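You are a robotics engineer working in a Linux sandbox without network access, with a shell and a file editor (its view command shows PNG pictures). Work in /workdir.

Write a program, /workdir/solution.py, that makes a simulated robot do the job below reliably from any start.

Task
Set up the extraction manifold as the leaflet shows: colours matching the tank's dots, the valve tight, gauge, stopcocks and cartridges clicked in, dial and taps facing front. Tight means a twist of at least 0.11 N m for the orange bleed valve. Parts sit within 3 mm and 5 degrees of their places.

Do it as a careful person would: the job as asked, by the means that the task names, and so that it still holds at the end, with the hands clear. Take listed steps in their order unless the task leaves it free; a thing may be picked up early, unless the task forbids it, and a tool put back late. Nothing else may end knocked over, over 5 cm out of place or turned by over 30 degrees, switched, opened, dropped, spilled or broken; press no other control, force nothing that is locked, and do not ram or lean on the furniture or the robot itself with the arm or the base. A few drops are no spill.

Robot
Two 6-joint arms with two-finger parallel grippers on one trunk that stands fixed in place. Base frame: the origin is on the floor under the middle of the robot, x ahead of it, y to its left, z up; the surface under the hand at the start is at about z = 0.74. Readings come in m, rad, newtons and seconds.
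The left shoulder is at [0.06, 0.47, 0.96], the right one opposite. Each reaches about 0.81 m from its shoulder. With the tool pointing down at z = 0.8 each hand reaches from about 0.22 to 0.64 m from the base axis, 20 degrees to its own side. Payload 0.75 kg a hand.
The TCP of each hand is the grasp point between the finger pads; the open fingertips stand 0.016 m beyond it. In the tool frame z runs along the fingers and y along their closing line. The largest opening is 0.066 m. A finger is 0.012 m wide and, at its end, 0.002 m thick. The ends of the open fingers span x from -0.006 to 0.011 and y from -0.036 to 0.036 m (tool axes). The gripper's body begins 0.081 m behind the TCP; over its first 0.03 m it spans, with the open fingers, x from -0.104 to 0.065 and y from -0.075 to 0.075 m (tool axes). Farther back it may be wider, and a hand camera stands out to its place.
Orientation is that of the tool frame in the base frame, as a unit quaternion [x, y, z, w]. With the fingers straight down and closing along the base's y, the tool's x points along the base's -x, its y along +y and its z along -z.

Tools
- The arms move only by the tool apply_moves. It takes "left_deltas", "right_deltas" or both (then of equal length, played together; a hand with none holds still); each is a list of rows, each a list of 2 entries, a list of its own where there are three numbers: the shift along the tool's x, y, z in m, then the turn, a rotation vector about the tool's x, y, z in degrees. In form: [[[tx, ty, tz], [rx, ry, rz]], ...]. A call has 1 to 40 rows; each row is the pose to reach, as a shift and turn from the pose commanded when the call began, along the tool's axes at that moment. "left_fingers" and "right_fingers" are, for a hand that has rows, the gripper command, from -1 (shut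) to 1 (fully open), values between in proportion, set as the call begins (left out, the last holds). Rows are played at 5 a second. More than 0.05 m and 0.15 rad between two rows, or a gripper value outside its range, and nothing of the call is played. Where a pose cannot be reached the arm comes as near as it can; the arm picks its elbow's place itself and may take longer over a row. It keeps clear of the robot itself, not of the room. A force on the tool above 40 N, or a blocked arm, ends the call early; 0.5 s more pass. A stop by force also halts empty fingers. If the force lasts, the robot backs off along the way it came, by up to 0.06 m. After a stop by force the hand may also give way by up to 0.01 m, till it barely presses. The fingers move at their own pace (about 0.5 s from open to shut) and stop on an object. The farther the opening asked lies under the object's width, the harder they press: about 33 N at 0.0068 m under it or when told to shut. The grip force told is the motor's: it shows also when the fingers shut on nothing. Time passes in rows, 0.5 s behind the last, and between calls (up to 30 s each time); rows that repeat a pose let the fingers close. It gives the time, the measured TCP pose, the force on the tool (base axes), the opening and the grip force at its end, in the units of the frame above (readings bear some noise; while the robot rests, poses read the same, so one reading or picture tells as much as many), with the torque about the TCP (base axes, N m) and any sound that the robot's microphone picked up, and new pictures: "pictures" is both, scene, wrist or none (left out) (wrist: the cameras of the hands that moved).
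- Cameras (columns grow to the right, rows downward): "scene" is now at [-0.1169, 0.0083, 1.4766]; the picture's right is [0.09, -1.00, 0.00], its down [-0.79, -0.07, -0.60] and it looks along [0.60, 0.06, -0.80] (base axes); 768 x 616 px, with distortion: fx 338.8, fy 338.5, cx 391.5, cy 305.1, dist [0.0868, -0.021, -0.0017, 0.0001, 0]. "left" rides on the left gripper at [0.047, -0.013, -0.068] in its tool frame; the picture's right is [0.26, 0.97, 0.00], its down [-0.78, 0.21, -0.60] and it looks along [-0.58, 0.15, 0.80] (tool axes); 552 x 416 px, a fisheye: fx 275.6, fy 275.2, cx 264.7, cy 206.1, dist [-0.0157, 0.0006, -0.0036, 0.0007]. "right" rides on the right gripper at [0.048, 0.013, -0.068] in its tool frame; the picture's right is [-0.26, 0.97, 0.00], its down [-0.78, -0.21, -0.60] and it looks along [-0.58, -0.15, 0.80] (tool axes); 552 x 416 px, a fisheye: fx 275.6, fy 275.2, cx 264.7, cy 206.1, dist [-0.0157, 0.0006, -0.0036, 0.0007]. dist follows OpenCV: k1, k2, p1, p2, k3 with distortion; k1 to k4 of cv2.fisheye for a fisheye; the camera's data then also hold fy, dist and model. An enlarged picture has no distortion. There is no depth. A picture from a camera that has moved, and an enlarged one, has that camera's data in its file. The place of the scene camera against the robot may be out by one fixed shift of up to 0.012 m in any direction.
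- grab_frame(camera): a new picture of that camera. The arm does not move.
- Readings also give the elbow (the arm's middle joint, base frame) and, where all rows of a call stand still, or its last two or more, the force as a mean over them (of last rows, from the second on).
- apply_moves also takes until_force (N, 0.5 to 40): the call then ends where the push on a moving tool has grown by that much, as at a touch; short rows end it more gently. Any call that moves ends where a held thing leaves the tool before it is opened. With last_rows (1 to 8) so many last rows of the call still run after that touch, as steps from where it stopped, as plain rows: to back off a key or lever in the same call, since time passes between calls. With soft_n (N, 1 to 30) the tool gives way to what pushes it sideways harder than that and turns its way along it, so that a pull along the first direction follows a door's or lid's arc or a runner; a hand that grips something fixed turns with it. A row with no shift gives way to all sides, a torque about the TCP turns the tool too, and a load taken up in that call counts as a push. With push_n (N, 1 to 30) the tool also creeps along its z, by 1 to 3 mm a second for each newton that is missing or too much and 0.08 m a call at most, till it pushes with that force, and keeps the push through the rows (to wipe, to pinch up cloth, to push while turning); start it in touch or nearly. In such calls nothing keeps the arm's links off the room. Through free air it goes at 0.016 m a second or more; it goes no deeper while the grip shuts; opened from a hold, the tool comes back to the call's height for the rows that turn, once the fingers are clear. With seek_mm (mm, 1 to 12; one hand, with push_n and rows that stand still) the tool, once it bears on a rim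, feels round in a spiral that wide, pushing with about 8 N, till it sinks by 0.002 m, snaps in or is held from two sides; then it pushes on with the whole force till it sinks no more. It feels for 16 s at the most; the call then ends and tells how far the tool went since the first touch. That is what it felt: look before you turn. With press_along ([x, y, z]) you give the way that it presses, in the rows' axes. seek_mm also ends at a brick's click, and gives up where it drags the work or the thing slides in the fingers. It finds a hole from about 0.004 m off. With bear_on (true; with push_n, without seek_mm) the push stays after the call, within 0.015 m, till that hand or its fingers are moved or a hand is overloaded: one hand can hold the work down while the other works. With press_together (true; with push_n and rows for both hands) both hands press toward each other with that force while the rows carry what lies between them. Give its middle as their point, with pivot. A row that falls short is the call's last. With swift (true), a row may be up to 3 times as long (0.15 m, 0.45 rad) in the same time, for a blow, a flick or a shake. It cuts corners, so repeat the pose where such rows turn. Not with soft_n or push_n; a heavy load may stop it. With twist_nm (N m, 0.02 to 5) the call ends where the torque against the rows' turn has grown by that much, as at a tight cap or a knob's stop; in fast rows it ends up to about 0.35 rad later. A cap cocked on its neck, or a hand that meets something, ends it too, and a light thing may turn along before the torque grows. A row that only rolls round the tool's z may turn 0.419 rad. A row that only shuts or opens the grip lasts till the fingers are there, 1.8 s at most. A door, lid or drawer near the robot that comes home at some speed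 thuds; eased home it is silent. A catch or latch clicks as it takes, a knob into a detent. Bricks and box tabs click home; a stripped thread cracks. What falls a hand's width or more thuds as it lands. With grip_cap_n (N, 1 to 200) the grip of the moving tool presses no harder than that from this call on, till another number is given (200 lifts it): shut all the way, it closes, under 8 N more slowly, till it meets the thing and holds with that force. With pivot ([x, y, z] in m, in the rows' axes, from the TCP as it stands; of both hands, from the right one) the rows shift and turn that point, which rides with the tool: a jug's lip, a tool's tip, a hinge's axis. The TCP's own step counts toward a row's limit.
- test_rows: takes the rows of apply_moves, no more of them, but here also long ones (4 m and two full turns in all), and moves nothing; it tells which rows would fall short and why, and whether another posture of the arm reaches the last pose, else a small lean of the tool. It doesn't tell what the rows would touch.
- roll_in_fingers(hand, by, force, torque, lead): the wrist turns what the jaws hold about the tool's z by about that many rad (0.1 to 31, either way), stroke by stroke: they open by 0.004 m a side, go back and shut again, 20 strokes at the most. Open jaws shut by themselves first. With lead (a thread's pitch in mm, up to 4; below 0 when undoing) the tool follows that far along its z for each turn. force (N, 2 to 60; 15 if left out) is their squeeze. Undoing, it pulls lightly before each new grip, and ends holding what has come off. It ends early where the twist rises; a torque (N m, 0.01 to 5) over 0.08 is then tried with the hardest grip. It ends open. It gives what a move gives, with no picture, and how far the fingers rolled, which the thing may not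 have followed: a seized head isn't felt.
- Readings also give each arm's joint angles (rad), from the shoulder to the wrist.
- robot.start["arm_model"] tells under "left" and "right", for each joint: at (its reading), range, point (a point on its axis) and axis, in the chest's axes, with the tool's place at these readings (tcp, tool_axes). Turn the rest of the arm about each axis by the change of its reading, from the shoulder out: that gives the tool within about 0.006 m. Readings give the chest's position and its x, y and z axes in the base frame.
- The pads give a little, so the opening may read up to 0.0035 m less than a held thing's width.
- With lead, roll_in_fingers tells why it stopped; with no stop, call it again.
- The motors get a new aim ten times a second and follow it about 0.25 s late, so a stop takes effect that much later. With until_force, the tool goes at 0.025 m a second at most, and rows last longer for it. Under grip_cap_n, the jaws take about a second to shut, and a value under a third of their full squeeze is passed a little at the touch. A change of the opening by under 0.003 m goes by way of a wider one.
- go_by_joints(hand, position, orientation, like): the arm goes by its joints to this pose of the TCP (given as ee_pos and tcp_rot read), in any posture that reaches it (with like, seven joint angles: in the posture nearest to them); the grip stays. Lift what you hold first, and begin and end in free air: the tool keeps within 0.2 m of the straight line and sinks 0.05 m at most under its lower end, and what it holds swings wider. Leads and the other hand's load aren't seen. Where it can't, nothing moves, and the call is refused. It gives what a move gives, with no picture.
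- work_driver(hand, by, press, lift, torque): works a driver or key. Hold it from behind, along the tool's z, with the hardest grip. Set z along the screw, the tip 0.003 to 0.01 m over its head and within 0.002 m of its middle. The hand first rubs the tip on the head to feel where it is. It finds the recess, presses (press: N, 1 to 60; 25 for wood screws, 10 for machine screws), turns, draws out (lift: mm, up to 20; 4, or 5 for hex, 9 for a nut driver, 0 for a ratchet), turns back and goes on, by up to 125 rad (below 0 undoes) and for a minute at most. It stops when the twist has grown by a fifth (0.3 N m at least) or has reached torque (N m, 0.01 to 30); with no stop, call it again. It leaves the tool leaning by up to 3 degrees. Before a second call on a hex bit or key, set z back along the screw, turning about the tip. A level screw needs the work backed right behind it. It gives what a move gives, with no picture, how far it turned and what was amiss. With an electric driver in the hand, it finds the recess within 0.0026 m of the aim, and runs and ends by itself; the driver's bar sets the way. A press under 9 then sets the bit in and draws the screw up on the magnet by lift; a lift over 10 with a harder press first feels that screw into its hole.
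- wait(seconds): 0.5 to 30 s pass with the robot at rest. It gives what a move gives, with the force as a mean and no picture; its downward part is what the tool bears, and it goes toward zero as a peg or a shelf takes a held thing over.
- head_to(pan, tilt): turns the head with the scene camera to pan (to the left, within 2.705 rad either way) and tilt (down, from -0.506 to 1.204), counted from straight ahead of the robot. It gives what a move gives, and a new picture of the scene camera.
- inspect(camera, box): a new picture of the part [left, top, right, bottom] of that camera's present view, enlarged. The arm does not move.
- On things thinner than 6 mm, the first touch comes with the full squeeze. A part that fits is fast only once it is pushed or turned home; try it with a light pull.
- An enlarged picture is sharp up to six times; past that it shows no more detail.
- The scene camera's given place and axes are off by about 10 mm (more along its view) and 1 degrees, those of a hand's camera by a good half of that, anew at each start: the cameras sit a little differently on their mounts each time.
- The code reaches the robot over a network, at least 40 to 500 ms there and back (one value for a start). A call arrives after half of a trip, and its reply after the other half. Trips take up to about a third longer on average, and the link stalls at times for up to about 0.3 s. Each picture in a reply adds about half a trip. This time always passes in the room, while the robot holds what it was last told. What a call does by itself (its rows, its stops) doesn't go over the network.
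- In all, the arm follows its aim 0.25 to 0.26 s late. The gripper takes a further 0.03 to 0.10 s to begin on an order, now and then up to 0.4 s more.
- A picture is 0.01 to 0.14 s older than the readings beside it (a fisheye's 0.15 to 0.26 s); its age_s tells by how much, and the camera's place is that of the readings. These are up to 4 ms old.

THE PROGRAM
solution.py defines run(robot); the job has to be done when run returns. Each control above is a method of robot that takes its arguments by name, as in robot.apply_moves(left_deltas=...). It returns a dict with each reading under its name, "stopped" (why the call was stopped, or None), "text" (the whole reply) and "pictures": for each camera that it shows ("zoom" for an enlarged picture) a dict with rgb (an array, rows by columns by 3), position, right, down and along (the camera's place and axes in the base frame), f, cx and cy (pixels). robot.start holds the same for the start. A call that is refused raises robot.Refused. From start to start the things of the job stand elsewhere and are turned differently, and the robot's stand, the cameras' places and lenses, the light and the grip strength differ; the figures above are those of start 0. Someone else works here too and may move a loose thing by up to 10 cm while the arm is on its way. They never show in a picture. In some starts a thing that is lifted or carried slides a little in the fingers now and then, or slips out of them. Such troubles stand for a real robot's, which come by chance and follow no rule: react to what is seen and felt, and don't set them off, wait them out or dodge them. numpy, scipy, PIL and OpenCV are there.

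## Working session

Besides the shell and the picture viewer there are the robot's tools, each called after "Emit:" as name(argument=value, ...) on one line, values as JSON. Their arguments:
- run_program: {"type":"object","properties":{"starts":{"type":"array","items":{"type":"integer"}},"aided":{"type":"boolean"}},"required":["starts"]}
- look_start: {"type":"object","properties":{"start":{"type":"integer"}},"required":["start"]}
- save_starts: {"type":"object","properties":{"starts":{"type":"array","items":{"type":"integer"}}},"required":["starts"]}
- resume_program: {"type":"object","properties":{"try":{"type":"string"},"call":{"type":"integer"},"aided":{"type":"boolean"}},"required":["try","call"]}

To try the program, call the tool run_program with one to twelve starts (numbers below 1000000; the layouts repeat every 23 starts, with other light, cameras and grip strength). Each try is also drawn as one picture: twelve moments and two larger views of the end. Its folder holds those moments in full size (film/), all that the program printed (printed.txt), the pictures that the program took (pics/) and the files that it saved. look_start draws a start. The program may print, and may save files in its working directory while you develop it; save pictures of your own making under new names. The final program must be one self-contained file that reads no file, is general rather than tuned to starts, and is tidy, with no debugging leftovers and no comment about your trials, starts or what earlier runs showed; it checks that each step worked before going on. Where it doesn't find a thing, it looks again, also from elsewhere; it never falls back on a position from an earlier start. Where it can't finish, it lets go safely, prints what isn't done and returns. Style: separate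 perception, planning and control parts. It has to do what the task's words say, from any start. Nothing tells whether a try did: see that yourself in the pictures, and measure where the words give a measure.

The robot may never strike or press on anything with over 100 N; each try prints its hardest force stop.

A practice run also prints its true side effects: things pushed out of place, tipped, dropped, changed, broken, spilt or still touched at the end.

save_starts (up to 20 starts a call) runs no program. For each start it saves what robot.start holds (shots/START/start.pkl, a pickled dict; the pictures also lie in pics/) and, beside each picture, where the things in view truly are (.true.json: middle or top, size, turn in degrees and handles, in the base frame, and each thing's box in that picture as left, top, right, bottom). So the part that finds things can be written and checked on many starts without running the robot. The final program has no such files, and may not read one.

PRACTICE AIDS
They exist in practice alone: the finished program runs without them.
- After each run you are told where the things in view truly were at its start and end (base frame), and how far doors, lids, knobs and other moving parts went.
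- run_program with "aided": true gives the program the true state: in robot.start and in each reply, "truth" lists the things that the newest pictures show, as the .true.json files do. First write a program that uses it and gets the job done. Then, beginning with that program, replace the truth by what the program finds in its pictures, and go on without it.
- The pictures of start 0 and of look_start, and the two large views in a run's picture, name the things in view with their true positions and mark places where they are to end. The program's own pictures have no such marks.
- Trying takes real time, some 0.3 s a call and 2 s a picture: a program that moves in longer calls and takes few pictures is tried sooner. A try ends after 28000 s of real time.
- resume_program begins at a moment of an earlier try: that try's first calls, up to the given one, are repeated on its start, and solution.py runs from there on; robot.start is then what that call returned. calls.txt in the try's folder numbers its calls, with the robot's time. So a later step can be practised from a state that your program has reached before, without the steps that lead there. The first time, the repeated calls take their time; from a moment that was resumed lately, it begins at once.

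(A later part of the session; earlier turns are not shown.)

```bash
cd /workdir; cat dev/src/g_plan.py; cat dev/x4.py
```

```text
# ======================================================================================
# Planning
# ======================================================================================


class Obstacles:
    """Things as they stand at one moment."""

    NEAR = 20 * MM

    def __init__(self, things):
        self.things = []
        for thing in things:
            corners = apply(thing.world, thing.shape.hull)
            self.things.append((thing.shape, inv(thing.world), corners.min(0) - self.NEAR, corners.max(0) + self.NEAR))

    def gaps(self, points):
        """How far each point is from the nearest thing, counted up to NEAR."""
        flat = points.reshape(-1, 3)
        gaps, least, most = np.full(len(flat), self.NEAR), flat.min(0), flat.max(0)
        for shape, back, low, high in self.things:
            if (least < high).all() and (most > low).all():
                near = np.flatnonzero(((flat > low) & (flat < high)).all(1))
                if len(near):
                    gaps[near] = np.minimum(gaps[near], shape.distance(apply(back, flat[near])))
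        return gaps.reshape(points.shape[:-1])


class Probes:
    """Points all over a hand, and how much room each should have."""

    def __init__(self, arm):
        fingers = []
        for finger in arm.fingers:
            fine, coarse = finger.shape.skin(4 * MM), finger.shape.skin(12 * MM)
            fingers.append(np.vstack([fine[fine[:, 2] > -22 * MM], coarse[coarse[:, 2] <= -22 * MM]]))
        palm = arm.tool.shape.skin(18 * MM)
        self.shut = np.vstack(fingers + [palm])
        self.sides = np.repeat([-1, 1, 0], [len(points) for points in fingers + [palm]])
        self.margins = np.minimum(0.5 * MM + 0.055 * (FINGERTIP[2] - self.shut[:, 2]), 9 * MM)
        self.corners = np.vstack([self.shut[self.shut[:, 2] > 15 * MM][::4], arm.tool.shape.hull])

    def at(self, opening):
        return self.shut + np.outer(self.sides, EY * opening / 2)


@dataclasses.dataclass
class Access:
    """How wide the fingers open at a part, and where the hand comes from or goes to."""
    opening: float
    back: np.ndarray
    cost: float


@dataclasses.dataclass
class Leg:
    """One hand takes a part to its seat, or sets it down on the way there. Last is the hand that is to seat it."""
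    side: str
    grasp: np.ndarray
    width: float
    taking: Access
    target: np.ndarray
    drop: float
    final: bool
    last: str


class Planner:
    """Finds grasps, places to change the grasp or the hand, and ways there."""

    BACK, LIFT, GRAZE = 35 * MM, 40 * MM, 3.5 * MM
    ROOM = 0.05
    DETOUR = 2.5

    def __init__(self, world):
        self.world = world
        self.probes = {side: Probes(arm) for side, arm in world.arms.items()}

    def effort(self, side, part, tools, rises):
        """The cost of each tool pose for an arm, by its posture there and above; infinite where it is out of reach.

        A stretched arm takes its own friction for a great force and stops, the sooner the more it carries.
        """
        arm = self.world.arms[side]
        above = tools.copy()
        above[:, 2, 3] += rises
        q, raised = arm.angles_for(tools), arm.angles_for(above)
        room = np.minimum(arm.chain.room(q), arm.chain.room(raised))
        stretch = ramp(np.minimum(q[:, 2], raised[:, 2]), *part.kind.elbow)
        lowest = (tools[:, 2, :3] @ self.probes[side].corners.T).min(1) + tools[:, 2, 3]
        lean = np.arccos(np.clip(-tools[:, 2, 2], -1, 1))
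        cost = 0.7 * lean ** 2 + 1.5 * ramp(room, 0.35, 0) ** 2 + 4 * stretch ** 2 + 0.25 * q[:, 3] ** 2 + 0.04 * q[:, 5] ** 2
        return np.where((room > self.ROOM) & (stretch < 1) & (lowest > TABLE_TOP), cost, np.inf)

    def access(self, side, tool, width, obstacles, own, graze=0.0):
        """The best way for open fingers to come to a tool pose or leave it, or None. Own is the part between them.

        At a high cost they may lack as much of their room as graze says.
        """
        arm, probes, best = self.world.arms[side], self.probes[side], None
        ways = [-tool[:3, 2], unit(EZ - tool[:3, 2]), EZ]
        for gap, narrow in ((7 * MM, 0), (4 * MM, 0.25), (2.5 * MM, 0.6)):
            if best and best.cost <= narrow:
                break
            points = apply(tool, probes.at(width + 2 * gap))
            there = (obstacles.gaps(points) - probes.margins).min()
            for k, way in enumerate(ways if there > -graze else []):
                if arm.chain.room(arm.angles_for(shifted(tool, way * self.BACK))) < self.ROOM:
                    continue
                swept = points + np.linspace(0.15, 1, 5)[:, None, None] * way * self.BACK
                spare = min(there, (obstacles.gaps(swept) - probes.margins).min())
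                cost = narrow + 0.05 * k + float(ramp(spare, 4 * MM, 0)) ** 2 + 3 * max(-spare / MM, 0)
                if spare > -graze and (not best or cost < best.cost) and own.gaps(swept).min() > 1.5 * MM:
                    best = Access(width + 2 * gap, way * self.BACK, cost)
                    if spare == there:
                        break
        return best

    def leaving(self, side, part, tool, place, width):
        """The best way for the hand to leave a part at a place, or None."""
        own = Obstacles([Frame(place, shape=part.shape)])
        return self.access(side, tool, width, Obstacles(self.world.things(part)), own, self.GRAZE)

    def gap(self, side, tool):
        """How near a hand would be to anything at a tool pose."""
        return Obstacles(self.world.things()).gaps(apply(tool, self.probes[side].at(self.world.arms[side].width))).min()

    def stations(self, part, attitudes, count=1):
        """Poses in which the part can be set down on the free table, with a cost for each."""
        world = self.world
        obstacles = Obstacles([t for t in world.things(part) if t is not world.table])
        spots = np.array([(x, y, TABLE_TOP) for x in np.arange(0.26, 0.52, 0.03) for y in np.arange(-0.2, 0.21, 0.04)])
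        spots = spots[(world.inland(spots) > 55 * MM) & (spots[:, 0] < world.tank.world[0, 3] - 0.1)]
        found = []
        if part.bulky:
            if world.mat.found:
                spots = np.vstack([spots, world.mat.world[:3, 3]])
            skin = part.shape.skin(15 * MM)
            skin = skin[skin[:, 2] < 20 * MM] + EZ * 9 * MM
            for yaw in Kind.HEADINGS * DEG:
                points = spots[:, None] + skin @ rot_z(yaw).T
                free = (obstacles.gaps(points).min(1) > 8 * MM) & (world.inland(points).min(1) > -10 * MM)
                found += [(pose(spot, rot_z(yaw)), 0.0) for spot in spots[free]]
            return found
        ring = np.array([(r * math.cos(a), r * math.sin(a), 5 * MM) for r in (0, 0.02, 0.045) for a in np.arange(8) * math.pi / 4])
        chosen = []
        for spot in sorted(spots, key=lambda p: math.hypot(p[0] - 0.38, p[1])):
            if len(chosen) < count and obstacles.gaps(spot + ring).min() > 15 * MM and all(norm(spot - p) > 0.07 for p in chosen):
                chosen.append(spot)
        for spot, attitude, yaw in itertools.product(chosen, attitudes, Kind.HEADINGS * DEG):
            R = rot_z(yaw) @ attitude
            place = spot - (R @ part.shape.middle) * [1, 1, 0] - EZ * (part.shape.hull @ R[2]).min()
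            found.append((pose(place, R), 0.5 * (R[2, 2] < 0.9)))
        return found

    def leg(self, part):
        """The first leg of the cheapest way of the part to its seat, or None."""
        rests = [R for R in part.kind.rests if R[2, 2] > -0.9]
        best = self._search(part, [])
        for attitudes, count, fair in ((rests[:1], 1, self.DETOUR + 1.5), (rests, 1, 2 * self.DETOUR + 1.5), (rests, 3, np.inf)):
            if best is None or best[0] > fair:
                best = self._search(part, self.stations(part, attitudes, count)) or best

    def _search(self, part, stations):
        """Places and grasps form a graph. Room for the hand is only checked where the cheapest way needs it."""
        world, kind, sides, holder = self.world, part.kind, list(self.world.arms), self.world.holder(part)
        grasps, widths, prices = kind.grasps, kind.widths, kind.costs
        if holder:
            grasps, widths, prices = np.r_[grasps, [inv(part.local)]], np.r_[widths, world.arms[holder].width + PAD_GIVE], np.r_[prices, 0]
        seats = [world.seat(part) @ pose(EZ * drop, rot_z(yaw)) for drop in kind.drops for yaw in kind.yaws]
        drops = np.r_[0, np.repeat(kind.drops, len(kind.yaws)), np.zeros(len(stations))]
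        places = np.array([part.world] + seats + [place for place, _ in stations])
        goal = np.repeat([False, True, False], [1, len(seats), len(stations)])
        toll = np.r_[np.inf, np.zeros(len(seats)), [self.DETOUR + cost for _, cost in stations]] + drops / (10 * MM) + (drops / (20 * MM)) ** 2
        tools = (places[:, None] @ grasps).reshape(-1, 4, 4)
        keys = np.round(tools[:, :3].reshape(-1, 12) @ np.sqrt(np.arange(2, 14)), 7)
        _, first, index = np.unique(keys, return_index=True, return_inverse=True)
        rises = np.where(goal, kind.rise - drops, self.LIFT)[first // len(grasps)]
        costs = np.concatenate([self.effort(side, part, tools[first], rises) + self.dislike(part, side, tools[first]) for side in sides])
        index = np.hstack([index.reshape(len(places), -1) + k * len(first) for k in range(len(sides))])
        blind = 3 * np.maximum(kind.lean_to_see - np.arctan2(-grasps[:, 2, 0], -grasps[:, 2, 2]), 0)
        extra = np.tile(prices / 2 + np.outer(goal, blind), len(sides))
        obstacles, checked = Obstacles(world.things(part)), {}
        if holder:
            column = (sides.index(holder) + 1) * len(grasps) - 1
            extra[0], extra[0, column], costs[index[0, column]], checked[index[0, column]] = np.inf, 0, 0, None
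        useful = np.isfinite(costs[index]).sum(0) > 1
        columns, index, extra = np.flatnonzero(useful), index[:, useful], extra[:, useful]
        while useful.any():
            table = costs[index] + extra
            left, steps = np.where(goal, 0, np.inf), []
            for _ in range(4 if stations else 1):
                onward = table + (left + toll)[:, None]
                steps.append(onward.argmin(0))
                total = table + onward.min(0)
                steps.append(total.argmin(1))
                left = np.where(goal, 0, total.min(1))
            if not np.isfinite(left[0]):
                return None
            way, place = [], 0
            while not goal[place]:
                column = steps.pop()[place]
                way += [(place, column), (steps[-1][column], column)]
                place = steps.pop()[column]
            new = [(place, column) for place, column in way if index[place, column] not in checked]
            for place, column in new:
                side, g = divmod(columns[column], len(grasps))
                own = Obstacles([Frame(places[place], shape=part.shape)])
                access = self.access(sides[side], places[place] @ grasps[g], widths[g], obstacles, own, self.GRAZE * (place == 0))
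                checked[index[place, column]] = access
                costs[index[place, column]] += access.cost if access else np.inf
            if not new:
                target, column = way[1]
                side, g = divmod(columns[column], len(grasps))
                return left[0], Leg(sides[side], grasps[g], widths[g], checked[index[0, column]],
                                    shifted(places[target], -EZ * drops[target]), drops[target], bool(goal[target]),
                                    sides[columns[way[-1][1]] // len(grasps)])
        return None

    @staticmethod
    def dislike(part, side, tools):
        """The cost of tool poses like those at which something went wrong with this part."""
        cost = np.zeros(len(tools))
        for T in (T for hand, T in part.shunned if hand == side):
            cost += 1.5 * np.exp(-((tools[:, :3, 3] - T[:3, 3]) ** 2).sum(1) / 0.02 ** 2 - ((tools[:, :3, :3] - T[:3, :3]) ** 2).sum((1, 2)) / 0.5)
        return cost

    def order(self, parts):
        """Parts of one kind, those first whose seats are farthest for the hand that fills them."""
        def stretch(part):
            leg = part.found and self.leg(part)
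            return norm(self.world.seat(part)[:3, 3] - self.world.arms[leg.last].chain.shoulder) if leg else 0
        return sorted(parts, key=stretch, reverse=True) if len(parts) > 1 else parts

    def aside(self, part):
        """A tool pose that has the held part, as it is tilted, a little over the free table; or None."""
        side, stations = self.world.holder(part), self.stations(part, [part.world[:3, :3]], 3)
        if not stations:
            return None
        tools = np.array([shifted(place, EZ * 30 * MM) @ inv(part.local) for place, _ in stations])
        costs = self.effort(side, part, tools, -25 * MM)
        return tools[costs.argmin()] if np.isfinite(costs.min()) else None

    def swing(self, part, opening):
        """The best arc of tool poses, about the origin of a seated knob, for turning it clockwise; and the hand."""
        seat, obstacles, best = self.world.seat(part)[:3, 3], Obstacles(self.world.things(part)), (0, None, None)
        headings = np.arange(180, -180, -5) * DEG
        for (side, arm), lean in itertools.product(self.world.arms.items(), np.arange(0, 51, 10) * DEG):
            arc = np.array([pose(EZ * 25 * MM - R @ [1.5 * MM, 0, 11 * MM], R) for R in (leaning(h, lean) for h in headings)])
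            tools, probes = pose(seat) @ arc, self.probes[side]
            q = arm.angles_for(tools)
            free = arm.chain.room(q) > 0.1
            for k in np.flatnonzero(free):
                free[k] = (obstacles.gaps(apply(tools[k], probes.at(opening))) - probes.margins).min() > 3 * MM
            first = 0
            for k in range(len(arc)):
                if not free[k] or not free[k - 1] or np.abs(q[k] - q[k - 1]).max() > 0.25:
                    first = k
                worth = min(k - first, 24) * (1 - 0.75 * lean)
                if worth > best[0]:
                    best = worth, side, arc[max(first, k - 24):k + 1]
        return best[1:]

    def way(self, side, goal):
        """Joint angles that lead to the goal over all that is between: the arm is raised at both ends as needed."""
        arm, probes, load = self.world.arms[side], self.probes[side], self.world.load(side)
        other = next(a for a in self.world.arms.values() if a is not arm)
        obstacles = Obstacles(self.world.things(load) + other.body)
        points, margins = probes.at(arm.width)[::2], probes.margins[::2]
        if load:
            skin = apply(load.local, load.shape.skin((14 if load.bulky else 7) * MM))
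            points, margins = np.vstack([points, skin]), np.r_[margins, np.full(len(skin), 2 * MM)]
        ends = [(obstacles.gaps(apply(arm.pose_at(q), points)) - margins).min() for q in (arm.angles, goal)]
        raised, best = np.array([0, -1, 0, 0, 0, 0]), None
        for up, down in sorted(itertools.product((0, 0.08, 0.17, 0.28, 0.42), repeat=2), key=sum):
            path = [arm.angles + up * raised] * (up > 0) + [goal + down * raised] * (down > 0) + [goal]
            if (arm.chain.room(np.array(path)) < 0).any():
                continue
            poses = []
            for a, b in zip([arm.angles] + path, path):
                count = math.ceil(norm((b - a) * [0.6, 0.6, 0.4, 0.25, 0.25, 0.12]) / 0.015) + 1
                poses += [arm.pose_at(q) for q in np.linspace(a, b, count + 1)[1:]]
            poses = np.array(poses)
            spare = (obstacles.gaps(points @ poses[:, :3, :3].transpose(0, 2, 1) + poses[:, None, :3, 3]) - margins).min(1)
            wanted = np.full(len(poses), 9 * MM)
            for end, T in zip(ends, (arm.tool.world, poses[-1])):
                wanted = np.minimum(wanted, end - 2 * MM + 0.08 * np.linalg.norm(poses[:, :3, 3] - T[:3, 3], axis=1))
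            short = (wanted - spare).max()
            if short <= 0:
                return path
            if best is None or short < best[0]:
                best = short, path, spare.min()
        return best[1] if best and best[2] > min(0, *ends) - 2 * MM else None
"""Development harness: logging, overlays, state dumps."""
exec(open('/workdir/dev/lib.py').read())
import re,traceback
def log(*a):
    with open('log.txt','a') as f: print(*a,file=f)
class D: n=0; truth=None; shots=0; reply=None; job=None; t=0; fits=[]; views=False; t0=time.time(); known={}
def wrap_(cls,name):
    def deco(f):
        old=getattr(cls,name); setattr(cls,name,lambda *a,**k:f(old,*a,**k)); return f
    return deco
@wrap_(Link,'call')
def _(old,s,name,**kw):
    try: r=old(s,name,**kw)
    finally: D.n+=1
    D.reply=r; D.t=r.get('t',D.t)
    for h in SIDES:
        if h+'_ft_force' in r and norm(r[h+'_ft_force'])>33 and name!='inspect': log('   FORCE call',D.n,h,'%.0f'%norm(r[h+'_ft_force']),'elbow %.2f'%r[h+'_joint angles'][3])
    if r.get('truth'): D.truth=r['truth']; track(r['truth'])
    extra=[l for l in r['text'].split('\n') if re.search('heard|went since|stopped|short|amiss|rolled',l)]
    if extra: log('   call',D.n,name,extra)
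    return r
def part_of(w,name):
    ws=name.split(); col={v:k for k,v in COLOURS.items()}.get(ws[0]); return w.parts.get((ws[-1],col))
def track(truth):
    for t in truth:
        p=part_of(D.job.world,t['name']) if D.job else None; o=D.known.get(t['name'])
        if o and p is not D.part and (norm(np.subtract(t['centre'],o['centre']))>4*MM or abs(t['tilt']-o['tilt'])>8) and not (p and p.seated and o.get('own')): log('   TRUTH call',D.n,t['name'],'moved',o['centre'],'->',t['centre'],'tilt',o['tilt'],t['tilt'])
        D.known[t['name']]=dict(t,own=p is D.part)
D.part=None
def true_of(part):
    for t in D.truth or []:
        if part_of(D.job.world,t['name']) is part: return t
def err(part):
    t=true_of(part)
    if not t: return ''
    s='err %s tilt %s/%.0f'%(((part.middle()-t['centre'])/MM).round(1),t['tilt'],angle_between(part.world[:3,2],EZ)/DEG)
    if not part.kind.round and t['tilt']<20: s+=' yaw %.0f/%.1f'%(wrap((t['yaw']+90)*DEG)/DEG,math.atan2(part.world[1,0],part.world[0,0])/DEG)
    return s
@wrap_(Fit,'__init__')
def _(old,s,*a): old(s,*a); s.kept=False; D.fits.append(s)
@wrap_(Fit,'keep')
def _(old,s): old(s); s.kept=True
def sup(f,t,v):
    m=[e.matched[e.owner==e.targets.index(t)] for e in f.edges if e.view is v and t in e.targets]; m=np.concatenate(m) if m else np.zeros(0)
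    return '%.0f/%d'%(100*m.sum()/max(len(m),1),len(m))
def save(s,f,name):
    for v,tg in f.sightings:
        cv2.imwrite('v%03d_%s.jpg'%(D.shots,name.replace(' ','_')),draw(v,tg,s.scenery(),f),[1,85])
        if D.views: pickle.dump(dict(truth=D.truth,scene=v.camera is s.camera,image=(v.image*255).round().clip(0,255).astype(np.uint8),f=v.f,centre=v.centre,cam=v.camera.world,things={t.name:t.world for t in s.things()},targets=[getattr(t,'name',None) for t in tg],body={h:[b.world for b in a.body] for h,a in s.arms.items()}),open('view%03d.pkl'%D.shots,'wb'))
        D.shots+=1
@wrap_(World,'study')
def _(old,s,targets,cameras,*a,**k):
    D.fits=[]; t0=time.process_time(); before=targets[0].local.copy(); ok=old(s,targets,cameras,*a,**k)
    f=next((f for f in D.fits if f.kept),D.fits[0]); n=D.shots; save(s,f,targets[0].name); show=list(targets)+list(k.get('besides',[]))[:1]
    log('  v%d'%n,'ok' if ok else 'FAIL','%d/%d'%(D.fits.index(f)+1,len(D.fits)),'+'.join(c[0] for c in cameras),*[t.name.split()[-1]+' '+','.join(sup(f,t,v) for v,_ in f.sightings) for t in show],*['f%.0f'%(100*np.mean([f.support(t)[0] for t in s.arms[c].fingers])) for c in cameras if c!='scene'],'s%.1f'%f.surprise(),d6(step_between(before,targets[0].local)).round(1),err(targets[0]) if isinstance(targets[0],Part) else '',*(['alt']+['%.2f'%g.support(targets[0])[0] for g in D.fits] if len(D.fits)>1 else []))
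    D.fits=[]; return ok
@wrap_(World,'study_fingers')
def _(old,s,side):
    D.fits=[]; a=s.arms[side]; b=a.camera.local.copy(); old(s,side); f=D.fits[0]; save(s,f,'fingers')
    log('  v%d fingers'%(D.shots-1),side,*['%.2f/%d'%f.support(t) for t in a.fingers],'s%.1f'%f.surprise(),d6(step_between(b,a.camera.local)).round(1))
@wrap_(Finder,'pin')
def _(old,s,thing,view,pixel):
    D.fits=[]; ok=old(s,thing,view,pixel); w=s.world
    if D.fits and (view.camera is not w.camera or D.part or not ok):
        f=D.fits[-1]; save(w,f,'pin_'+thing.name); log('  v%d pin'%(D.shots-1),thing.name,ok,*['%.2f'%g.support(thing)[0] for g in D.fits],thing.middle().round(3),err(thing) if isinstance(thing,Part) else '')
    D.fits=[]; return ok
@wrap_(Finder,'survey')
def _(old,s):
    old(s); w=s.world; log('SURVEY call',D.n,'tank',w.tank.world[:3,3].round(3),'lost',[t.name for t in [w.tank,w.tray,w.mat,*w.parts.values()] if not t.found],'lying',[p.name for p in w.parts.values() if p.found and p.world[2,2]<.9])
@wrap_(Planner,'leg')
def _(old,s,part):
    t0=time.process_time(); l=old(s,part)
    if D.part is not part: return l
    if l is None: log('PLAN',part.name,'none'); return l
    R=l.grasp[:3,:3]; tl=lambda T:'%.0f@%.0f'%(angle_between(T[:3,2],-EZ)/DEG,math.atan2(T[1,1],T[0,1])/DEG-90)
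    log('PLAN call',D.n,part.name,l.side,'final' if l.final else 'to %s tilt %.0f'%(l.target[:2,3].round(2),angle_between(l.target[:3,2],EZ)/DEG),'h %.0f'%(apply(l.grasp,FINGERTIP-EZ*Kind.DEPTH)[2]/MM),'lean %.0f'%(math.atan2(-R[2,0],-R[2,2])/DEG),'pick',tl(part.world@l.grasp),'put',tl(l.target@l.grasp),'gap %.1f'%((l.taking.opening-l.width)/2/MM) if l.taking else 'held','drop %.0f'%(l.drop/MM) if l.drop else '','%.1fs'%(time.process_time()-t0))
    return l
_lower=Fitter.lower
def lower(hand,tool_at,*a):
    n=D.n; h=_lower(hand,tool_at,*a); log('  lower %.1f calls %d'%(h/MM,D.n-n),'off',((hand.arm.tool.world-tool_at(0))[:2,3]/MM).round(1)); return h
Fitter.lower=staticmethod(lower)
@wrap_(Fitter,'bring')
def _(old,s,part,leg):
    n=D.n; f=old(s,part,leg); a=s.hands[leg.side].arm
    log('  hover call',D.n,d6(step_between(f(0)@part.local,part.world)).round(1),'inhand',d6(step_between(inv(leg.grasp),part.local)).round(1),'w %.1f'%(a.width/MM),'calls',D.n-n); return f
@wrap_(Fitter,'tighten')
def _(old,s,v):
    tw=[]; f=Hand.follow
    def follow(h,path,*a,**k):
        r=f(h,path,*a,**k)
        if k.get('rest')==3: z=h.arm.tool.world[:3,2]; tw.append('%.0f'%(100*r[h.side+'_wrist_torque']@z/z[2] if 0 else 100*(r[h.side+'_wrist_torque']@z)/z[2])); D.arc=(h.side,len(path),angle_between(z,-EZ)/DEG)
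        return r
    Hand.follow=follow; D.arc=None
    try: old(s,v)
    finally: Hand.follow=f; log('  tighten call',D.n,D.arc,' '.join(tw))
@wrap_(World,'accept')
def _(old,s,part):
    m=s.misfit(part); old(s,part); t=true_of(part); log('SEATED call',D.n,'t %.0f'%D.t,'real %.0f'%(time.time()-D.t0),part.name,'misfit %.1f %.1f %.1f %.1f'%(m[0]/MM,m[1]/MM,m[2]/DEG,m[3]/DEG),*([t['centre'],t['yaw'],t['tilt']] if t else []))
@wrap_(Job,'install')
def _(old,s,part):
    dump(s,part.name.replace(' ','_')+'.pkl'); D.part=part; old(s,part); D.part=None
@wrap_(Job,'step')
def _(old,s,part):
    try: return old(s,part)
    except Mishap as m: log('MISHAP call',D.n,part.name,m,'|',' < '.join(f.name for f in traceback.extract_tb(m.__traceback__)[::-1] if f.name not in ('_','<lambda>'))[:80]); raise
@wrap_(Job,'recover')
def _(old,s,*a):
    try: return old(s,*a)
    except Mishap as m: log('MISHAP in recover',D.n,m,'|',' < '.join(f.name for f in traceback.extract_tb(m.__traceback__)[::-1] if f.name not in ('_','<lambda>'))[:80]); raise
def dump(job,name):
    link=job.scout.link; robot=link.robot; link.robot=None
    try: pickle.dump((job,D.n),open(name,'wb'))
    finally: link.robot=robot
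    with open('dumps.txt','a') as f: print(name,D.n,file=f)
def load(robot,name):
    job,D.n=pickle.load(open(name,'rb')); job.scout.link.robot=robot; D.job=job; D.truth=robot.start.get('truth')
    w=job.world; kinds=make_kinds(); w.tank.shape,w.tray.shape,w.mat.shape=tank_shape(),tray_shape(),mat_shape()
    for (k,c),p in w.parts.items(): p.kind=kinds[k]; p.shape=p.kind.shape(c)
    job.scout.prepare=lambda:None
    return job
def say(tag,h):
    r=D.reply; log(tag,'F',r.get(h+'_ft_force'),'w',r.get(h+'_gripper_width'),'g',r.get(h+'_grasp_force'),'tq',r.get(h+'_wrist_torque'))
def go(robot,name=None):
    j=D.job=load(robot,name) if name else Job(robot)
    if name: del j.scout.prepare; Scout.prepare=lambda s:None
    try: j.run()
    except Exception: log(traceback.format_exc())
    log('END call',D.n,'t %.0f'%D.t,'real %.0f'%(time.time()-D.t0),'cpu %.0f'%time.process_time(),'undone',[p.name for p in j.world.parts.values() if not p.seated])
def auto(robot,*runs):
    """Resume with the dump whose arms stand as the robot's do."""
    import glob
    for r in runs:
        for f in glob.glob('/workdir/runs/%s/dumps.txt'%r):
            d=f[:-9]; times={l.split()[0]:float(l.split()[1]) for l in open(d+'calls.txt') if l[:1].isdigit()}
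            for l in open(f):
                name,n=l.split()
                if abs(times.get(n,-99)-robot.start['t'])<6:
                    j,_=pickle.load(open(d+name,'rb'))
                    if all(norm(a.angles-np.array(robot.start[h+'_joint angles'])[Chain.USED])<0.02 for h,a in j.world.arms.items()):
                        log('RESUME',d,name,n); return go(robot,d+name)
    log('no dump for',robot.start['t'])
def truths(*words):
    return ' | '.join('%s z%.0f y%.0f t%.0f'%(t['name'].replace('extraction ','')[:10],t['centre'][2]*1000,t['yaw'],t['tilt']) for t in D.truth or [] if any(w in t['name'] for w in words) and t['centre'][2]>0.85)
```

```bash
cd /workdir; cat dev/src/f_world.py dev/src/f_zfind.py dev/src/e1_arm.py dev/src/e2_eyes.py
```

```text
class Thing(Frame):
    """A thing in the room. It is sought by its main paint, in each of its attitudes."""

    def __init__(self, name, shape, paint=None, attitudes=()):
        super().__init__(shape=shape)
        self.name, self.paint, self.attitudes, self.found = name, paint, attitudes, paint is None
        self.bulky = shape.reach > 0.1

    def points(self):
        return apply(self.world, self.shape.hull)

    def middle(self):
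        return apply(self.world, self.shape.middle)

    def moved(self, place, shift, turn):
        """The covariance of the thing's pose if it moved by about so many mm and degrees in the axes of a place."""
        A = carry(place, self.world)
        return A @ spread(shift, turn) @ A.T

    def slid(self, shift, turn):
        """The same, if it slid on what it stands on."""
        return self.moved(pose(self.middle()), (shift, shift, 0.1 + 0.02 * shift), (0.05, 0.05, turn))


class Part(Thing):
    """A thing that has a seat. It is fast once it has clicked or is tight, and sure once its attitude is beyond doubt."""

    def __init__(self, kind, colour=None):
        name = f'{COLOURS[colour]} {kind.name}' if colour else kind.name
        attitudes = [rot_z(yaw) @ rest for rest in kind.rests
                     for yaw in (Kind.HEADINGS[:1] if kind.round and abs(rest[2, 2]) > 0.9 else Kind.HEADINGS) * DEG]
        super().__init__(name, kind.shape(colour), colour or kind.paint, attitudes)
        self.kind, self.colour = kind, colour
        self.seated = self.fast = self.sure = False
        self.shunned = []

    def slipped(self, amount):
        """The covariance of the held part's pose if it slipped between the fingertips by about so many mm."""
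        pinch = self.parent.world @ pose(FINGERTIP - EZ * Kind.DEPTH)
        return self.moved(pinch, amount * np.array([1, 0.4, 1]), amount * np.array([1.5, 3, 1.5]))


class World:
    """All that is believed of the room, and the looks that improve it."""

    def __init__(self, link):
        start = link.robot.start
        self.belief = Belief()
        self.arms = {side: Arm(side, start, self.belief) for side in SIDES}
        link.arms = list(self.arms.values())
        self.camera = Frame()
        self.eyes = Eyes(link, {'scene': self.camera, **{side: arm.camera for side, arm in self.arms.items()}})
        self.table = Thing('table', slab_shape((-550, 550), (-900, 900), (-40, 0), TABLE))
        self.table.state = pose((0.55, 0, TABLE_TOP))
        self.stand = Thing('stand', slab_shape((-300, 185), (-700, 700), (700, 840), ROBOT))
        self.back = Thing('leaflet and tub', slab_shape((205, 400), (-480, 330), (0, 300), GLASS), GLASS)
        facing = [rot_z(yaw * DEG) for yaw in range(-40, 41, 10)]
        self.tank = Thing('tank', tank_shape(), WHITE, facing)
        self.tray = Thing('tray', tray_shape(), GREY, facing)
        self.mat = Thing('mat', mat_shape(), GREY, facing)
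        self.back.parent = self.tank
        self.parts = {}
        for kind in make_kinds().values():
            for colour in COLOURS if kind.name in ('tube', 'stopcock', 'cartridge') else [None]:
                self.parts[kind.name, colour] = Part(kind, colour)

    def things(self, besides=None):
        fixed = [self.table, self.stand, self.back, self.tank, self.tray, self.mat]
        return [thing for thing in fixed + list(self.parts.values()) if thing.found and thing is not besides]

    def scenery(self):
        return self.things() + [piece for arm in self.arms.values() for piece in arm.body]

    def of_kind(self, name):
        return [part for part in self.parts.values() if part.kind.name == name]

    def load(self, side):
        return next((part for part in self.parts.values() if part.parent is self.arms[side].tool), None)

    def holder(self, part):
        return next((side for side, arm in self.arms.items() if part.parent is arm.tool), None)

    def inland(self, points):
        """How far points are from the edge of the table; below zero beyond it."""
        return (self.table.shape.high - np.abs(apply(inv(self.table.world), points)))[..., :2].min(-1)

    def put(self, thing, place, cov):
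        """Forget what was known of the thing's pose, and believe this."""
        thing.state, thing.parent, thing.found = place.copy(), None, True
        self.belief.doubt(thing, cov, keep=0)

    def lose(self, part):
        self.put(part, part.world, spread(100, 60))
        part.found = part.seated = part.sure = False

    def carrier(self, part):
        """What a part sits on in the end, and its pose there."""
        y, rack = SEATS.get(part.colour, 0), self.parts['rack', None]
        carrier, y, z = {
            'valve': (self.tank, PORT_Y, PORT_TOP - 11),
            'gauge': (self.tank, -PORT_Y, PORT_TOP - 11),
            'rack': (self.tank, 0, TANK_FLOOR),
            'tube': (rack, y * np.sign(rack.world[1, 1]), RACK_FLOOR),
            'lid': (self.tank, 0, RIM - LID_SKIRT),
            'stopcock': (self.parts['lid', None], y, LID_PORT - 5.8),
            'cartridge': (self.parts.get(('stopcock', part.colour)), 0, STOPCOCK_TOP - 7)}[part.kind.name]
        return carrier, pose((0, y * MM, z * MM))

    def seat(self, part):
        carrier, local = self.carrier(part)
        return carrier.world @ local

    def misfit(self, part):
        """How far a part is off its seat: sideways, upward, in tilt and in turn."""
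        D = inv(self.seat(part)) @ part.world
        turn = 0.0 if part.kind.round else min(wrap(math.atan2(D[1, 0], D[0, 0]) - part.kind.yaws), key=abs)
        return norm(apply(D, EZ * part.kind.depth / 2)[:2]), D[2, 3], angle_between(D[:3, 2], EZ), turn

    def accept(self, part):
        """The part is seated: it is where its seat lets it be, and rides on its carrier from now on."""
        carrier, turn = self.carrier(part)[0], inv(self.seat(part)) @ part.world
        wanted = self.seat(part) @ pose(rotation=rot_z(math.atan2(turn[1, 0], turn[0, 0])))
        play = {'rack': (3, 0.1), 'tube': (1, 1.5), 'lid': (0.8, 0.1)}.get(part.kind.name, (0.3, 0.7))
        self.belief.observe(part, carrier, part.world, wanted, spread((play[0], play[0], 0.4), (play[1], play[1], 30)))
        self.belief.attach(part, carrier)
        part.seated = True

    def study(self, targets, cameras, aim=None, cases=({},), besides=(), least=0.4):
        """Look at the targets, and at some things besides, and correct what is believed. False where they are not seen.

        Each case tells, as a covariance for each, how things may have moved unseen. The first cases are the likelier.
        """
        belief, sightings = self.belief, []
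        aim = np.vstack([thing.points() for thing in targets]) if aim is None else aim
        for name in cameras:
            unsure = belief.between(targets[0], self.eyes.cameras[name], pose(aim.mean(0)))
            first, last = (math.sqrt((unsure + case.get(targets[0], 0)).diagonal()[:3].max()) for case in (cases[0], cases[-1]))
            view = self.eyes.zoom(name, aim, max(8 * MM + 2 * first, last))
            if view:
                sightings.append((view, [*targets, *besides, *(self.arms[name].fingers if name in self.arms else [])]))
        known, best = belief.cov, (least, None, None)
        for k, case in enumerate(cases):
            belief.cov = known.copy()
            for thing, cov in case.items():
                belief.doubt(thing, cov)
            fit = Fit(belief, sightings, self.scenery()).hunt().run()
            first, *rest = (fit.support(thing) for thing in targets)
            worth = min([first[0]] + [1.5 * share for share, count in rest if count >= 12])
            worth -= 0.05 * k + 0.1 * max(fit.surprise() - 6, 0)
            fit.undo()
            if worth > best[0]:
                best = worth, fit, belief.cov
            if best[0] > 0.7:
                break
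        belief.cov = best[2] if best[1] else known
        if best[1]:
            best[1].keep()
        return best[1] is not None

    def study_fingers(self, side):
        """Learn how the hand's camera sits from where it sees the fingers."""
        arm = self.arms[side]
        aim = np.vstack([apply(finger.world, finger.shape.corners[0]) for finger in arm.fingers])
        fit = Fit(self.belief, [(self.eyes.zoom(side, aim, 12 * MM), arm.fingers)], arm.fingers).hunt(3000).run((20, 14, 9, 5, 4))
        fit.keep() if min(fit.support(finger)[0] for finger in arm.fingers) > 0.6 else fit.undo()


class Finder:
    """Looks for things whose places are not known."""

    FIELD = np.array([(x, y, TABLE_TOP + z) for x in (0.22, 0.78) for y in (-0.75, 0.75) for z in (0, 0.1)])

    def __init__(self, world):
        self.world = world

    def allowed(self, points):
        """Where a thing may be: over the table, and short of the leaflet and the tub."""
        inside = (self.world.inland(points) > 10 * MM) & (points[..., 0] < 0.85)
        if self.world.tank.found:
            own = apply(inv(self.world.tank.world), points)[..., :2]
            inside &= ~((own > self.world.back.shape.low[:2]) & (own[..., 1:] < self.world.back.shape.high[1])).all(-1)
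        return inside

    def floor(self, thing, points):
        """The height of what the thing would rest on at each point."""
        world, heights = self.world, np.full(len(points), TABLE_TOP)
        if thing in (world.tank, world.tray, world.mat):
            return heights + (BOARD + thing.shape.low[2]) * (thing is not world.tank)
        for other in world.things(thing):
            if other in (world.tray, world.mat) or (other.bulky and other.attitudes and not thing.bulky):
                heights = np.maximum(heights, other.world[2, 3] + other.shape.deck(apply(inv(other.world), points)))
        return heights

    def settle(self, thing, place, eye):
        """The place, moved along the line of sight until the thing rests."""
        middle, lowest = apply(place, thing.shape.middle), apply(place, thing.shape.hull)[:, 2].min()
        levels = TABLE_TOP + np.arange(0.14, -0.001, -0.002)
        shifts = np.outer((levels - lowest) / (middle - eye)[2], middle - eye)
        feet = apply(place, thing.shape.hull[:8]) if thing.bulky else middle[None]
        floors = self.floor(thing, (shifts[:, None] + feet).reshape(-1, 3)).reshape(len(levels), -1).mean(1)
        level = floors[np.argmax(np.abs(floors - levels) < 1.01 * MM)] if not thing.bulky else floors[-3]
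        return shifted(place, (middle - eye) * (level - lowest) / (middle - eye)[2])

    def odds(self, thing, place):
        """A part likelier stands than lies, and likeliest in a holder."""
        tray = self.world.tray
        if place[2, 2] < 0.9:
            return 1.0 if place[2, 2] > -0.9 else 0.8
        held = tray.found and np.linalg.norm(apply(tray.world, tray.shape.base) - place[:3, 3], axis=1).min() < 4 * MM
        return 1.4 if held else 1.1

    def guesses(self, chart, thing, pixel, slide, every):
        """The thing's likeliest places round a pixel, the best first, each after how much it explains."""
        heart, eye, found = thing.shape.heart(thing.paint), chart.view.camera.world[:3, 3], []
        for R in thing.attitudes[::every]:
            height = TABLE_TOP + BOARD + R[2] @ heart - (thing.shape.hull @ R[2]).min()
            place = pose(chart.view.at_height(pixel, height) - R @ heart, R)
            found.append(chart.rate(thing, place, slide * thing.shape.reach))
        found.sort(key=lambda guess: -guess[0] * self.odds(thing, guess[2]))
        step = 1.9 / chart.span(1, found[0][2][:3, 3])
        found = [chart.rate(thing, self.settle(thing, place, eye), step) for _, _, place in found[:12 // every]]
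        return sorted(found, key=lambda guess: -guess[0] * self.odds(thing, guess[2]))

    def suppose(self, thing, place, camera):
        """Believe that the thing rests about here, as the camera saw it."""
        world = self.world
        world.put(thing, place, spread(1000, 60))
        middle = thing.middle()
        ray = pose(middle, frame_along(middle - camera.world[:3, 3]))
        across = 5 if thing.bulky else 1.5
        world.belief.observe(thing, camera, ray, ray, spread((across, across, 1000), 60))
        if not isinstance(thing, Part):
            doubt = spread((1000, 1000, 0.3), (0.1, 0.1, 4))
        elif thing.bulky:
            doubt = spread((1000, 1000, 4), (4, 4, 5))
        elif abs(place[2, 2]) > 0.9:
            doubt = spread((1000, 1000, 1), (1.5, 1.5, 10))
        else:
            doubt = spread((1000, 1000, 2), (12, 5, 8))
        level = pose(middle, frame_along(EZ, place[:3, 2]))
        world.belief.observe(thing, None, level, level, doubt)

    def pin(self, thing, view, pixel):
        """Fit the likeliest places in a near view, and believe the best if it is good enough."""
        world = self.world
        others = [other for other in world.scenery() if other is not thing]
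        grain = thing.shape.reach / (40 if thing.bulky else 25) * view.f / norm(view.at_height(pixel, TABLE_TOP) - view.camera.world[:3, 3])
        chart, tried, best = Chart(view, others, max(grain, 2)), [], (0, None)
        for gain, share, place in self.guesses(chart, thing, pixel, 0.2 if thing.bulky else 0.6, 1):
            if len(tried) == 4 or 2.5 * gain < best[0] or share < 0.03:
                break
            if all(norm(step_between(place, other) / [0.02, 0.02, 0.02, 0.45, 0.45, 0.45]) > 1 for other in tried):
                tried.append(place)
                self.suppose(thing, place, view.camera)
                fit = Fit(world.belief, [(view, [thing])], others + [thing]).hunt(500).run()
                seen, odds, support = inv(view.camera.world) @ thing.world, self.odds(thing, thing.world), fit.support(thing)[0]
                fit.undo()
                gain, share, _ = chart.rate(thing, view.camera.world @ seen)
                worth = gain * (0.5 + support) * odds
                if share > 0.1 and support > 0.45 and share + support > 0.8 and worth > best[0]:
                    best = worth, place
        thing.found = best[1] is not None
        if thing.found:
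            self.suppose(thing, best[1], view.camera)
            Fit(world.belief, [(view, [thing])], others + [thing]).hunt(500).run().keep()
        return thing.found

    def find(self, thing, camera, wide):
        """Look for a thing in a wide view, then closely where it seems to be."""
        world = self.world
        thing.found = False
        chart = Chart(wide, world.scenery(), 3 if thing.bulky else 1.5)
        every = max(1, len(thing.attitudes) // 24)
        found = [self.guesses(chart, thing, pixel, 0.8, every)[0] for pixel in chart.spots(thing, self.allowed)]
        tried = []
        for _, share, place in sorted(found, key=lambda guess: -guess[0] * guess[1] ** 2):
            heart = apply(place, thing.shape.heart(thing.paint))
            new = all(norm(heart - other) > 0.5 * thing.shape.reach for other in tried)
            if new and len(tried) < 4 and share > 0.05 and self.allowed(heart):
                tried.append(heart)
                view = world.eyes.zoom(camera, apply(place, thing.shape.hull), 30 * MM)
                if view and self.pin(thing, view, view.project(heart)):
                    return True
        return False

    def chart_table(self):
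        world = self.world
        world.table.state, (x, y) = Chart(world.eyes.zoom('scene', self.FIELD), [], 3).table()
        world.table.shape = slab_shape((-x, x), (-y, y), (-40, 0), TABLE)

    def find_lost(self, camera, area):
        """Look over an area for all that is not found, the larger before the smaller."""
        world = self.world
        things = [world.tank, *world.of_kind('lid'), *world.of_kind('rack'), world.tray, world.mat]
        things += [part for name in ('valve', 'cartridge', 'stopcock', 'tube', 'gauge') for part in world.of_kind(name)]
        lost = [thing for thing in things if not thing.found]
        wide = lost and world.eyes.zoom(camera, area)
        for thing in lost if wide else []:
            self.find(thing, camera, wide)

    def survey(self):
        """Find things from the scene camera: the tank first, then what is round it."""
        world = self.world
        if not world.tank.found:
            world.back.found = self.find(world.tank, 'scene', world.eyes.zoom('scene', self.FIELD))
        if world.tank.found:
            self.find_lost('scene', world.tank.world[:3, 3] + [[-0.22, -0.56, 0], [-0.22, 0.56, 0], [0.25, 0, 0.08]])
        self.find_lost('scene', self.FIELD)

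    def review(self):
        """Check from the scene camera that the loose things are where they are believed to be; if not, seek them."""
        world = self.world
        for thing in (world.tank, world.tray, world.mat):
            riders = [part for part in world.parts.values() if part.seated and part.rides_on(thing)]
            cases = [{thing: thing.slid(shift, shift / 3)} for shift in (0.5, 8, 45)]
            thing.found = thing.found and world.study([thing], ['scene'], cases=cases, besides=riders, least=0.35)
        for part in world.parts.values():
            if part.found and not part.seated and not world.holder(part):
                if not world.study([part], ['scene'], cases=[{part: part.slid(0.3, 1)}], least=0.35):
                    world.lose(part)
        self.survey()

    def try_seat(self, part):
        """Whether a lost part is seen in its seat."""
        world = self.world
        world.put(part, world.seat(part), spread(1000, 60))
        world.belief.observe(part, world.carrier(part)[0], part.world, part.world, spread((1, 1, 3), (2, 2, 15)))
        if not world.study([part], ['scene'], least=0.55):
            world.lose(part)
        return part.found


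# ======================================================================================
# Perception: what is where
# ======================================================================================

SIDES = {'left': 1, 'right': -1}


def camera_pose(picture):
    axes = np.column_stack([picture['right'], picture['down'], picture['along']])
    return pose(picture['position'], Rotation.from_matrix(axes).as_matrix())


def tool_pose(reply, side):
    return pose(reply[f'{side}_ee_pos'], Rotation.from_quat(reply[f'{side}_tcp_rot']).as_matrix())


class Arm:
    """Where an arm truly is: its readings, their offsets, and a slack that changes as it moves."""

    SLACK = spread(0.8, 0.22)
    JITTER = spread(0.1, 0.04)

    def __init__(self, side, start, belief):
        self.side, self.belief = side, belief
        self.chain = Chain(start['arm_model'][side], np.array(start['chest position']))
        self.base = Frame()
        self.joints = Joints(self.chain, self.base)
        self.tool = Frame(parent=self.joints, shape=palm_shape(SIDES[side]))
        self.camera = Frame(inv(tool_pose(start, side)) @ camera_pose(start['pictures'][side]), self.tool)
        self.fingers = [Frame(parent=self.tool, shape=finger_shape(k)) for k in (-1, 1)]
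        self.limbs = [Frame(parent=self.base, shape=limb_shape(300)) for _ in range(2)]
        self.body = self.fingers + [self.tool] + self.limbs
        belief.doubt(self.base, spread(3, 0.1))
        belief.doubt(self.joints, np.diag(np.array([1.0, 1.0, 1.3, 2.2, 2.2, 2.2]) * DEG) ** 2)
        belief.doubt(self.tool, self.SLACK)
        belief.doubt(self.camera, spread((3.5, 3.5, 6), 0.6))
        self.width = WIDEST
        self.read(start)

    @property
    def angles(self):
        return self.joints.angles

    def read(self, reply):
        q = np.array(reply[f'{self.side}_joint angles'])[Chain.USED]
        reading = tool_pose(reply, self.side)
        for _ in range(2):
            T = self.chain.forward(q)
            weights = np.r_[[1 / (0.1 * MM)] * 3, [1 / (0.04 * DEG)] * 3]
            miss = np.r_[reading[:3, 3] - T[:3, 3], rotvec(reading[:3, :3] @ T[:3, :3].T)] * weights
            J = self.chain.jacobian(q) * weights[:, None]
            q = q + np.linalg.solve(J.T @ J + np.eye(6) / (0.1 * DEG) ** 2, J.T @ miss)
        travel = norm((q - self.angles) * [1, 1, 1, 0.5, 0.7, 0.3])
        if travel > 3e-4:
            keep = math.exp(-travel / 0.8)
            self.tool.state = nudged(np.eye(4), keep * step_between(np.eye(4), self.tool.state))
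            self.belief.doubt(self.tool, (1 - keep ** 2) * self.SLACK + self.JITTER, keep)
        self.joints.angles, self.width = q, reply[f'{self.side}_gripper_width']
        for k, finger in zip((-1, 1), self.fingers):
            finger.state = pose((0, k * self.width / 2, 0))
        points = self.chain.links(q + self.joints.state)[0]
        for limb, a, b in zip(self.limbs, points[1:], points[2:]):
            limb.state = pose(a, frame_along(b - a))

    def angles_for(self, T):
        """The joint readings at which the tool truly has this pose (or each of a stack of poses)."""
        return self.chain.inverse(inv(self.base.world) @ T @ inv(self.tool.local)) - self.joints.state

    def pose_at(self, q):
        return self.base.world @ self.chain.forward(q + self.joints.state) @ self.tool.local


class Eyes:
    """Takes enlarged pictures of places."""

    def __init__(self, link, cameras):
        self.link, self.cameras = link, cameras
        self.lenses = dict(link.robot.start['pictures'])
        self.balances = {name: np.ones(3) for name in cameras}

    def pixels(self, name, points):
        """Where points lie in a camera's whole picture."""
        lens, p = self.lenses[name], apply(inv(self.cameras[name].world), points)
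        off = np.maximum(np.hypot(p[:, 0], p[:, 1]), 1e-9)
        angle, k = np.arctan2(off, p[:, 2]), lens['dist']
        if lens['model'] == 'fisheye':
            out = angle * (1 + k[0] * angle ** 2 + k[1] * angle ** 4)
        else:
            out = np.tan(np.minimum(angle, 1.05))
            out = out * (1 + k[0] * out ** 2 + k[1] * out ** 4)
        return [lens['cx'], lens['cy']] + lens['f'] * p[:, :2] * (out / off)[:, None]

    def zoom(self, name, points, margin=8 * MM):
        """A view that holds the points, or None where they are not in the camera's picture."""
        camera, lens = self.cameras[name], self.lenses[name]
        size = np.array(lens['rgb'].shape[1::-1])
        pixels = self.pixels(name, points)
        pad = lens['f'] * margin / np.linalg.norm(points - camera.world[:3, 3], axis=1).min()
        low, high = np.maximum(pixels.min(0) - pad, 0), np.minimum(pixels.max(0) + pad, size)
        if (high - low < 4).any():
            return None
        half = np.maximum((high - low) / 2, size.min() / 12)
        middle = np.clip((low + high) / 2, half, size - half)
        box = [int(v) for v in np.r_[middle - half, middle + half]]
        picture = self.link.call('inspect', camera=name, box=box)['pictures']['zoom']
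        return View(picture, camera, self.balances[name]).crop(points, margin)
```

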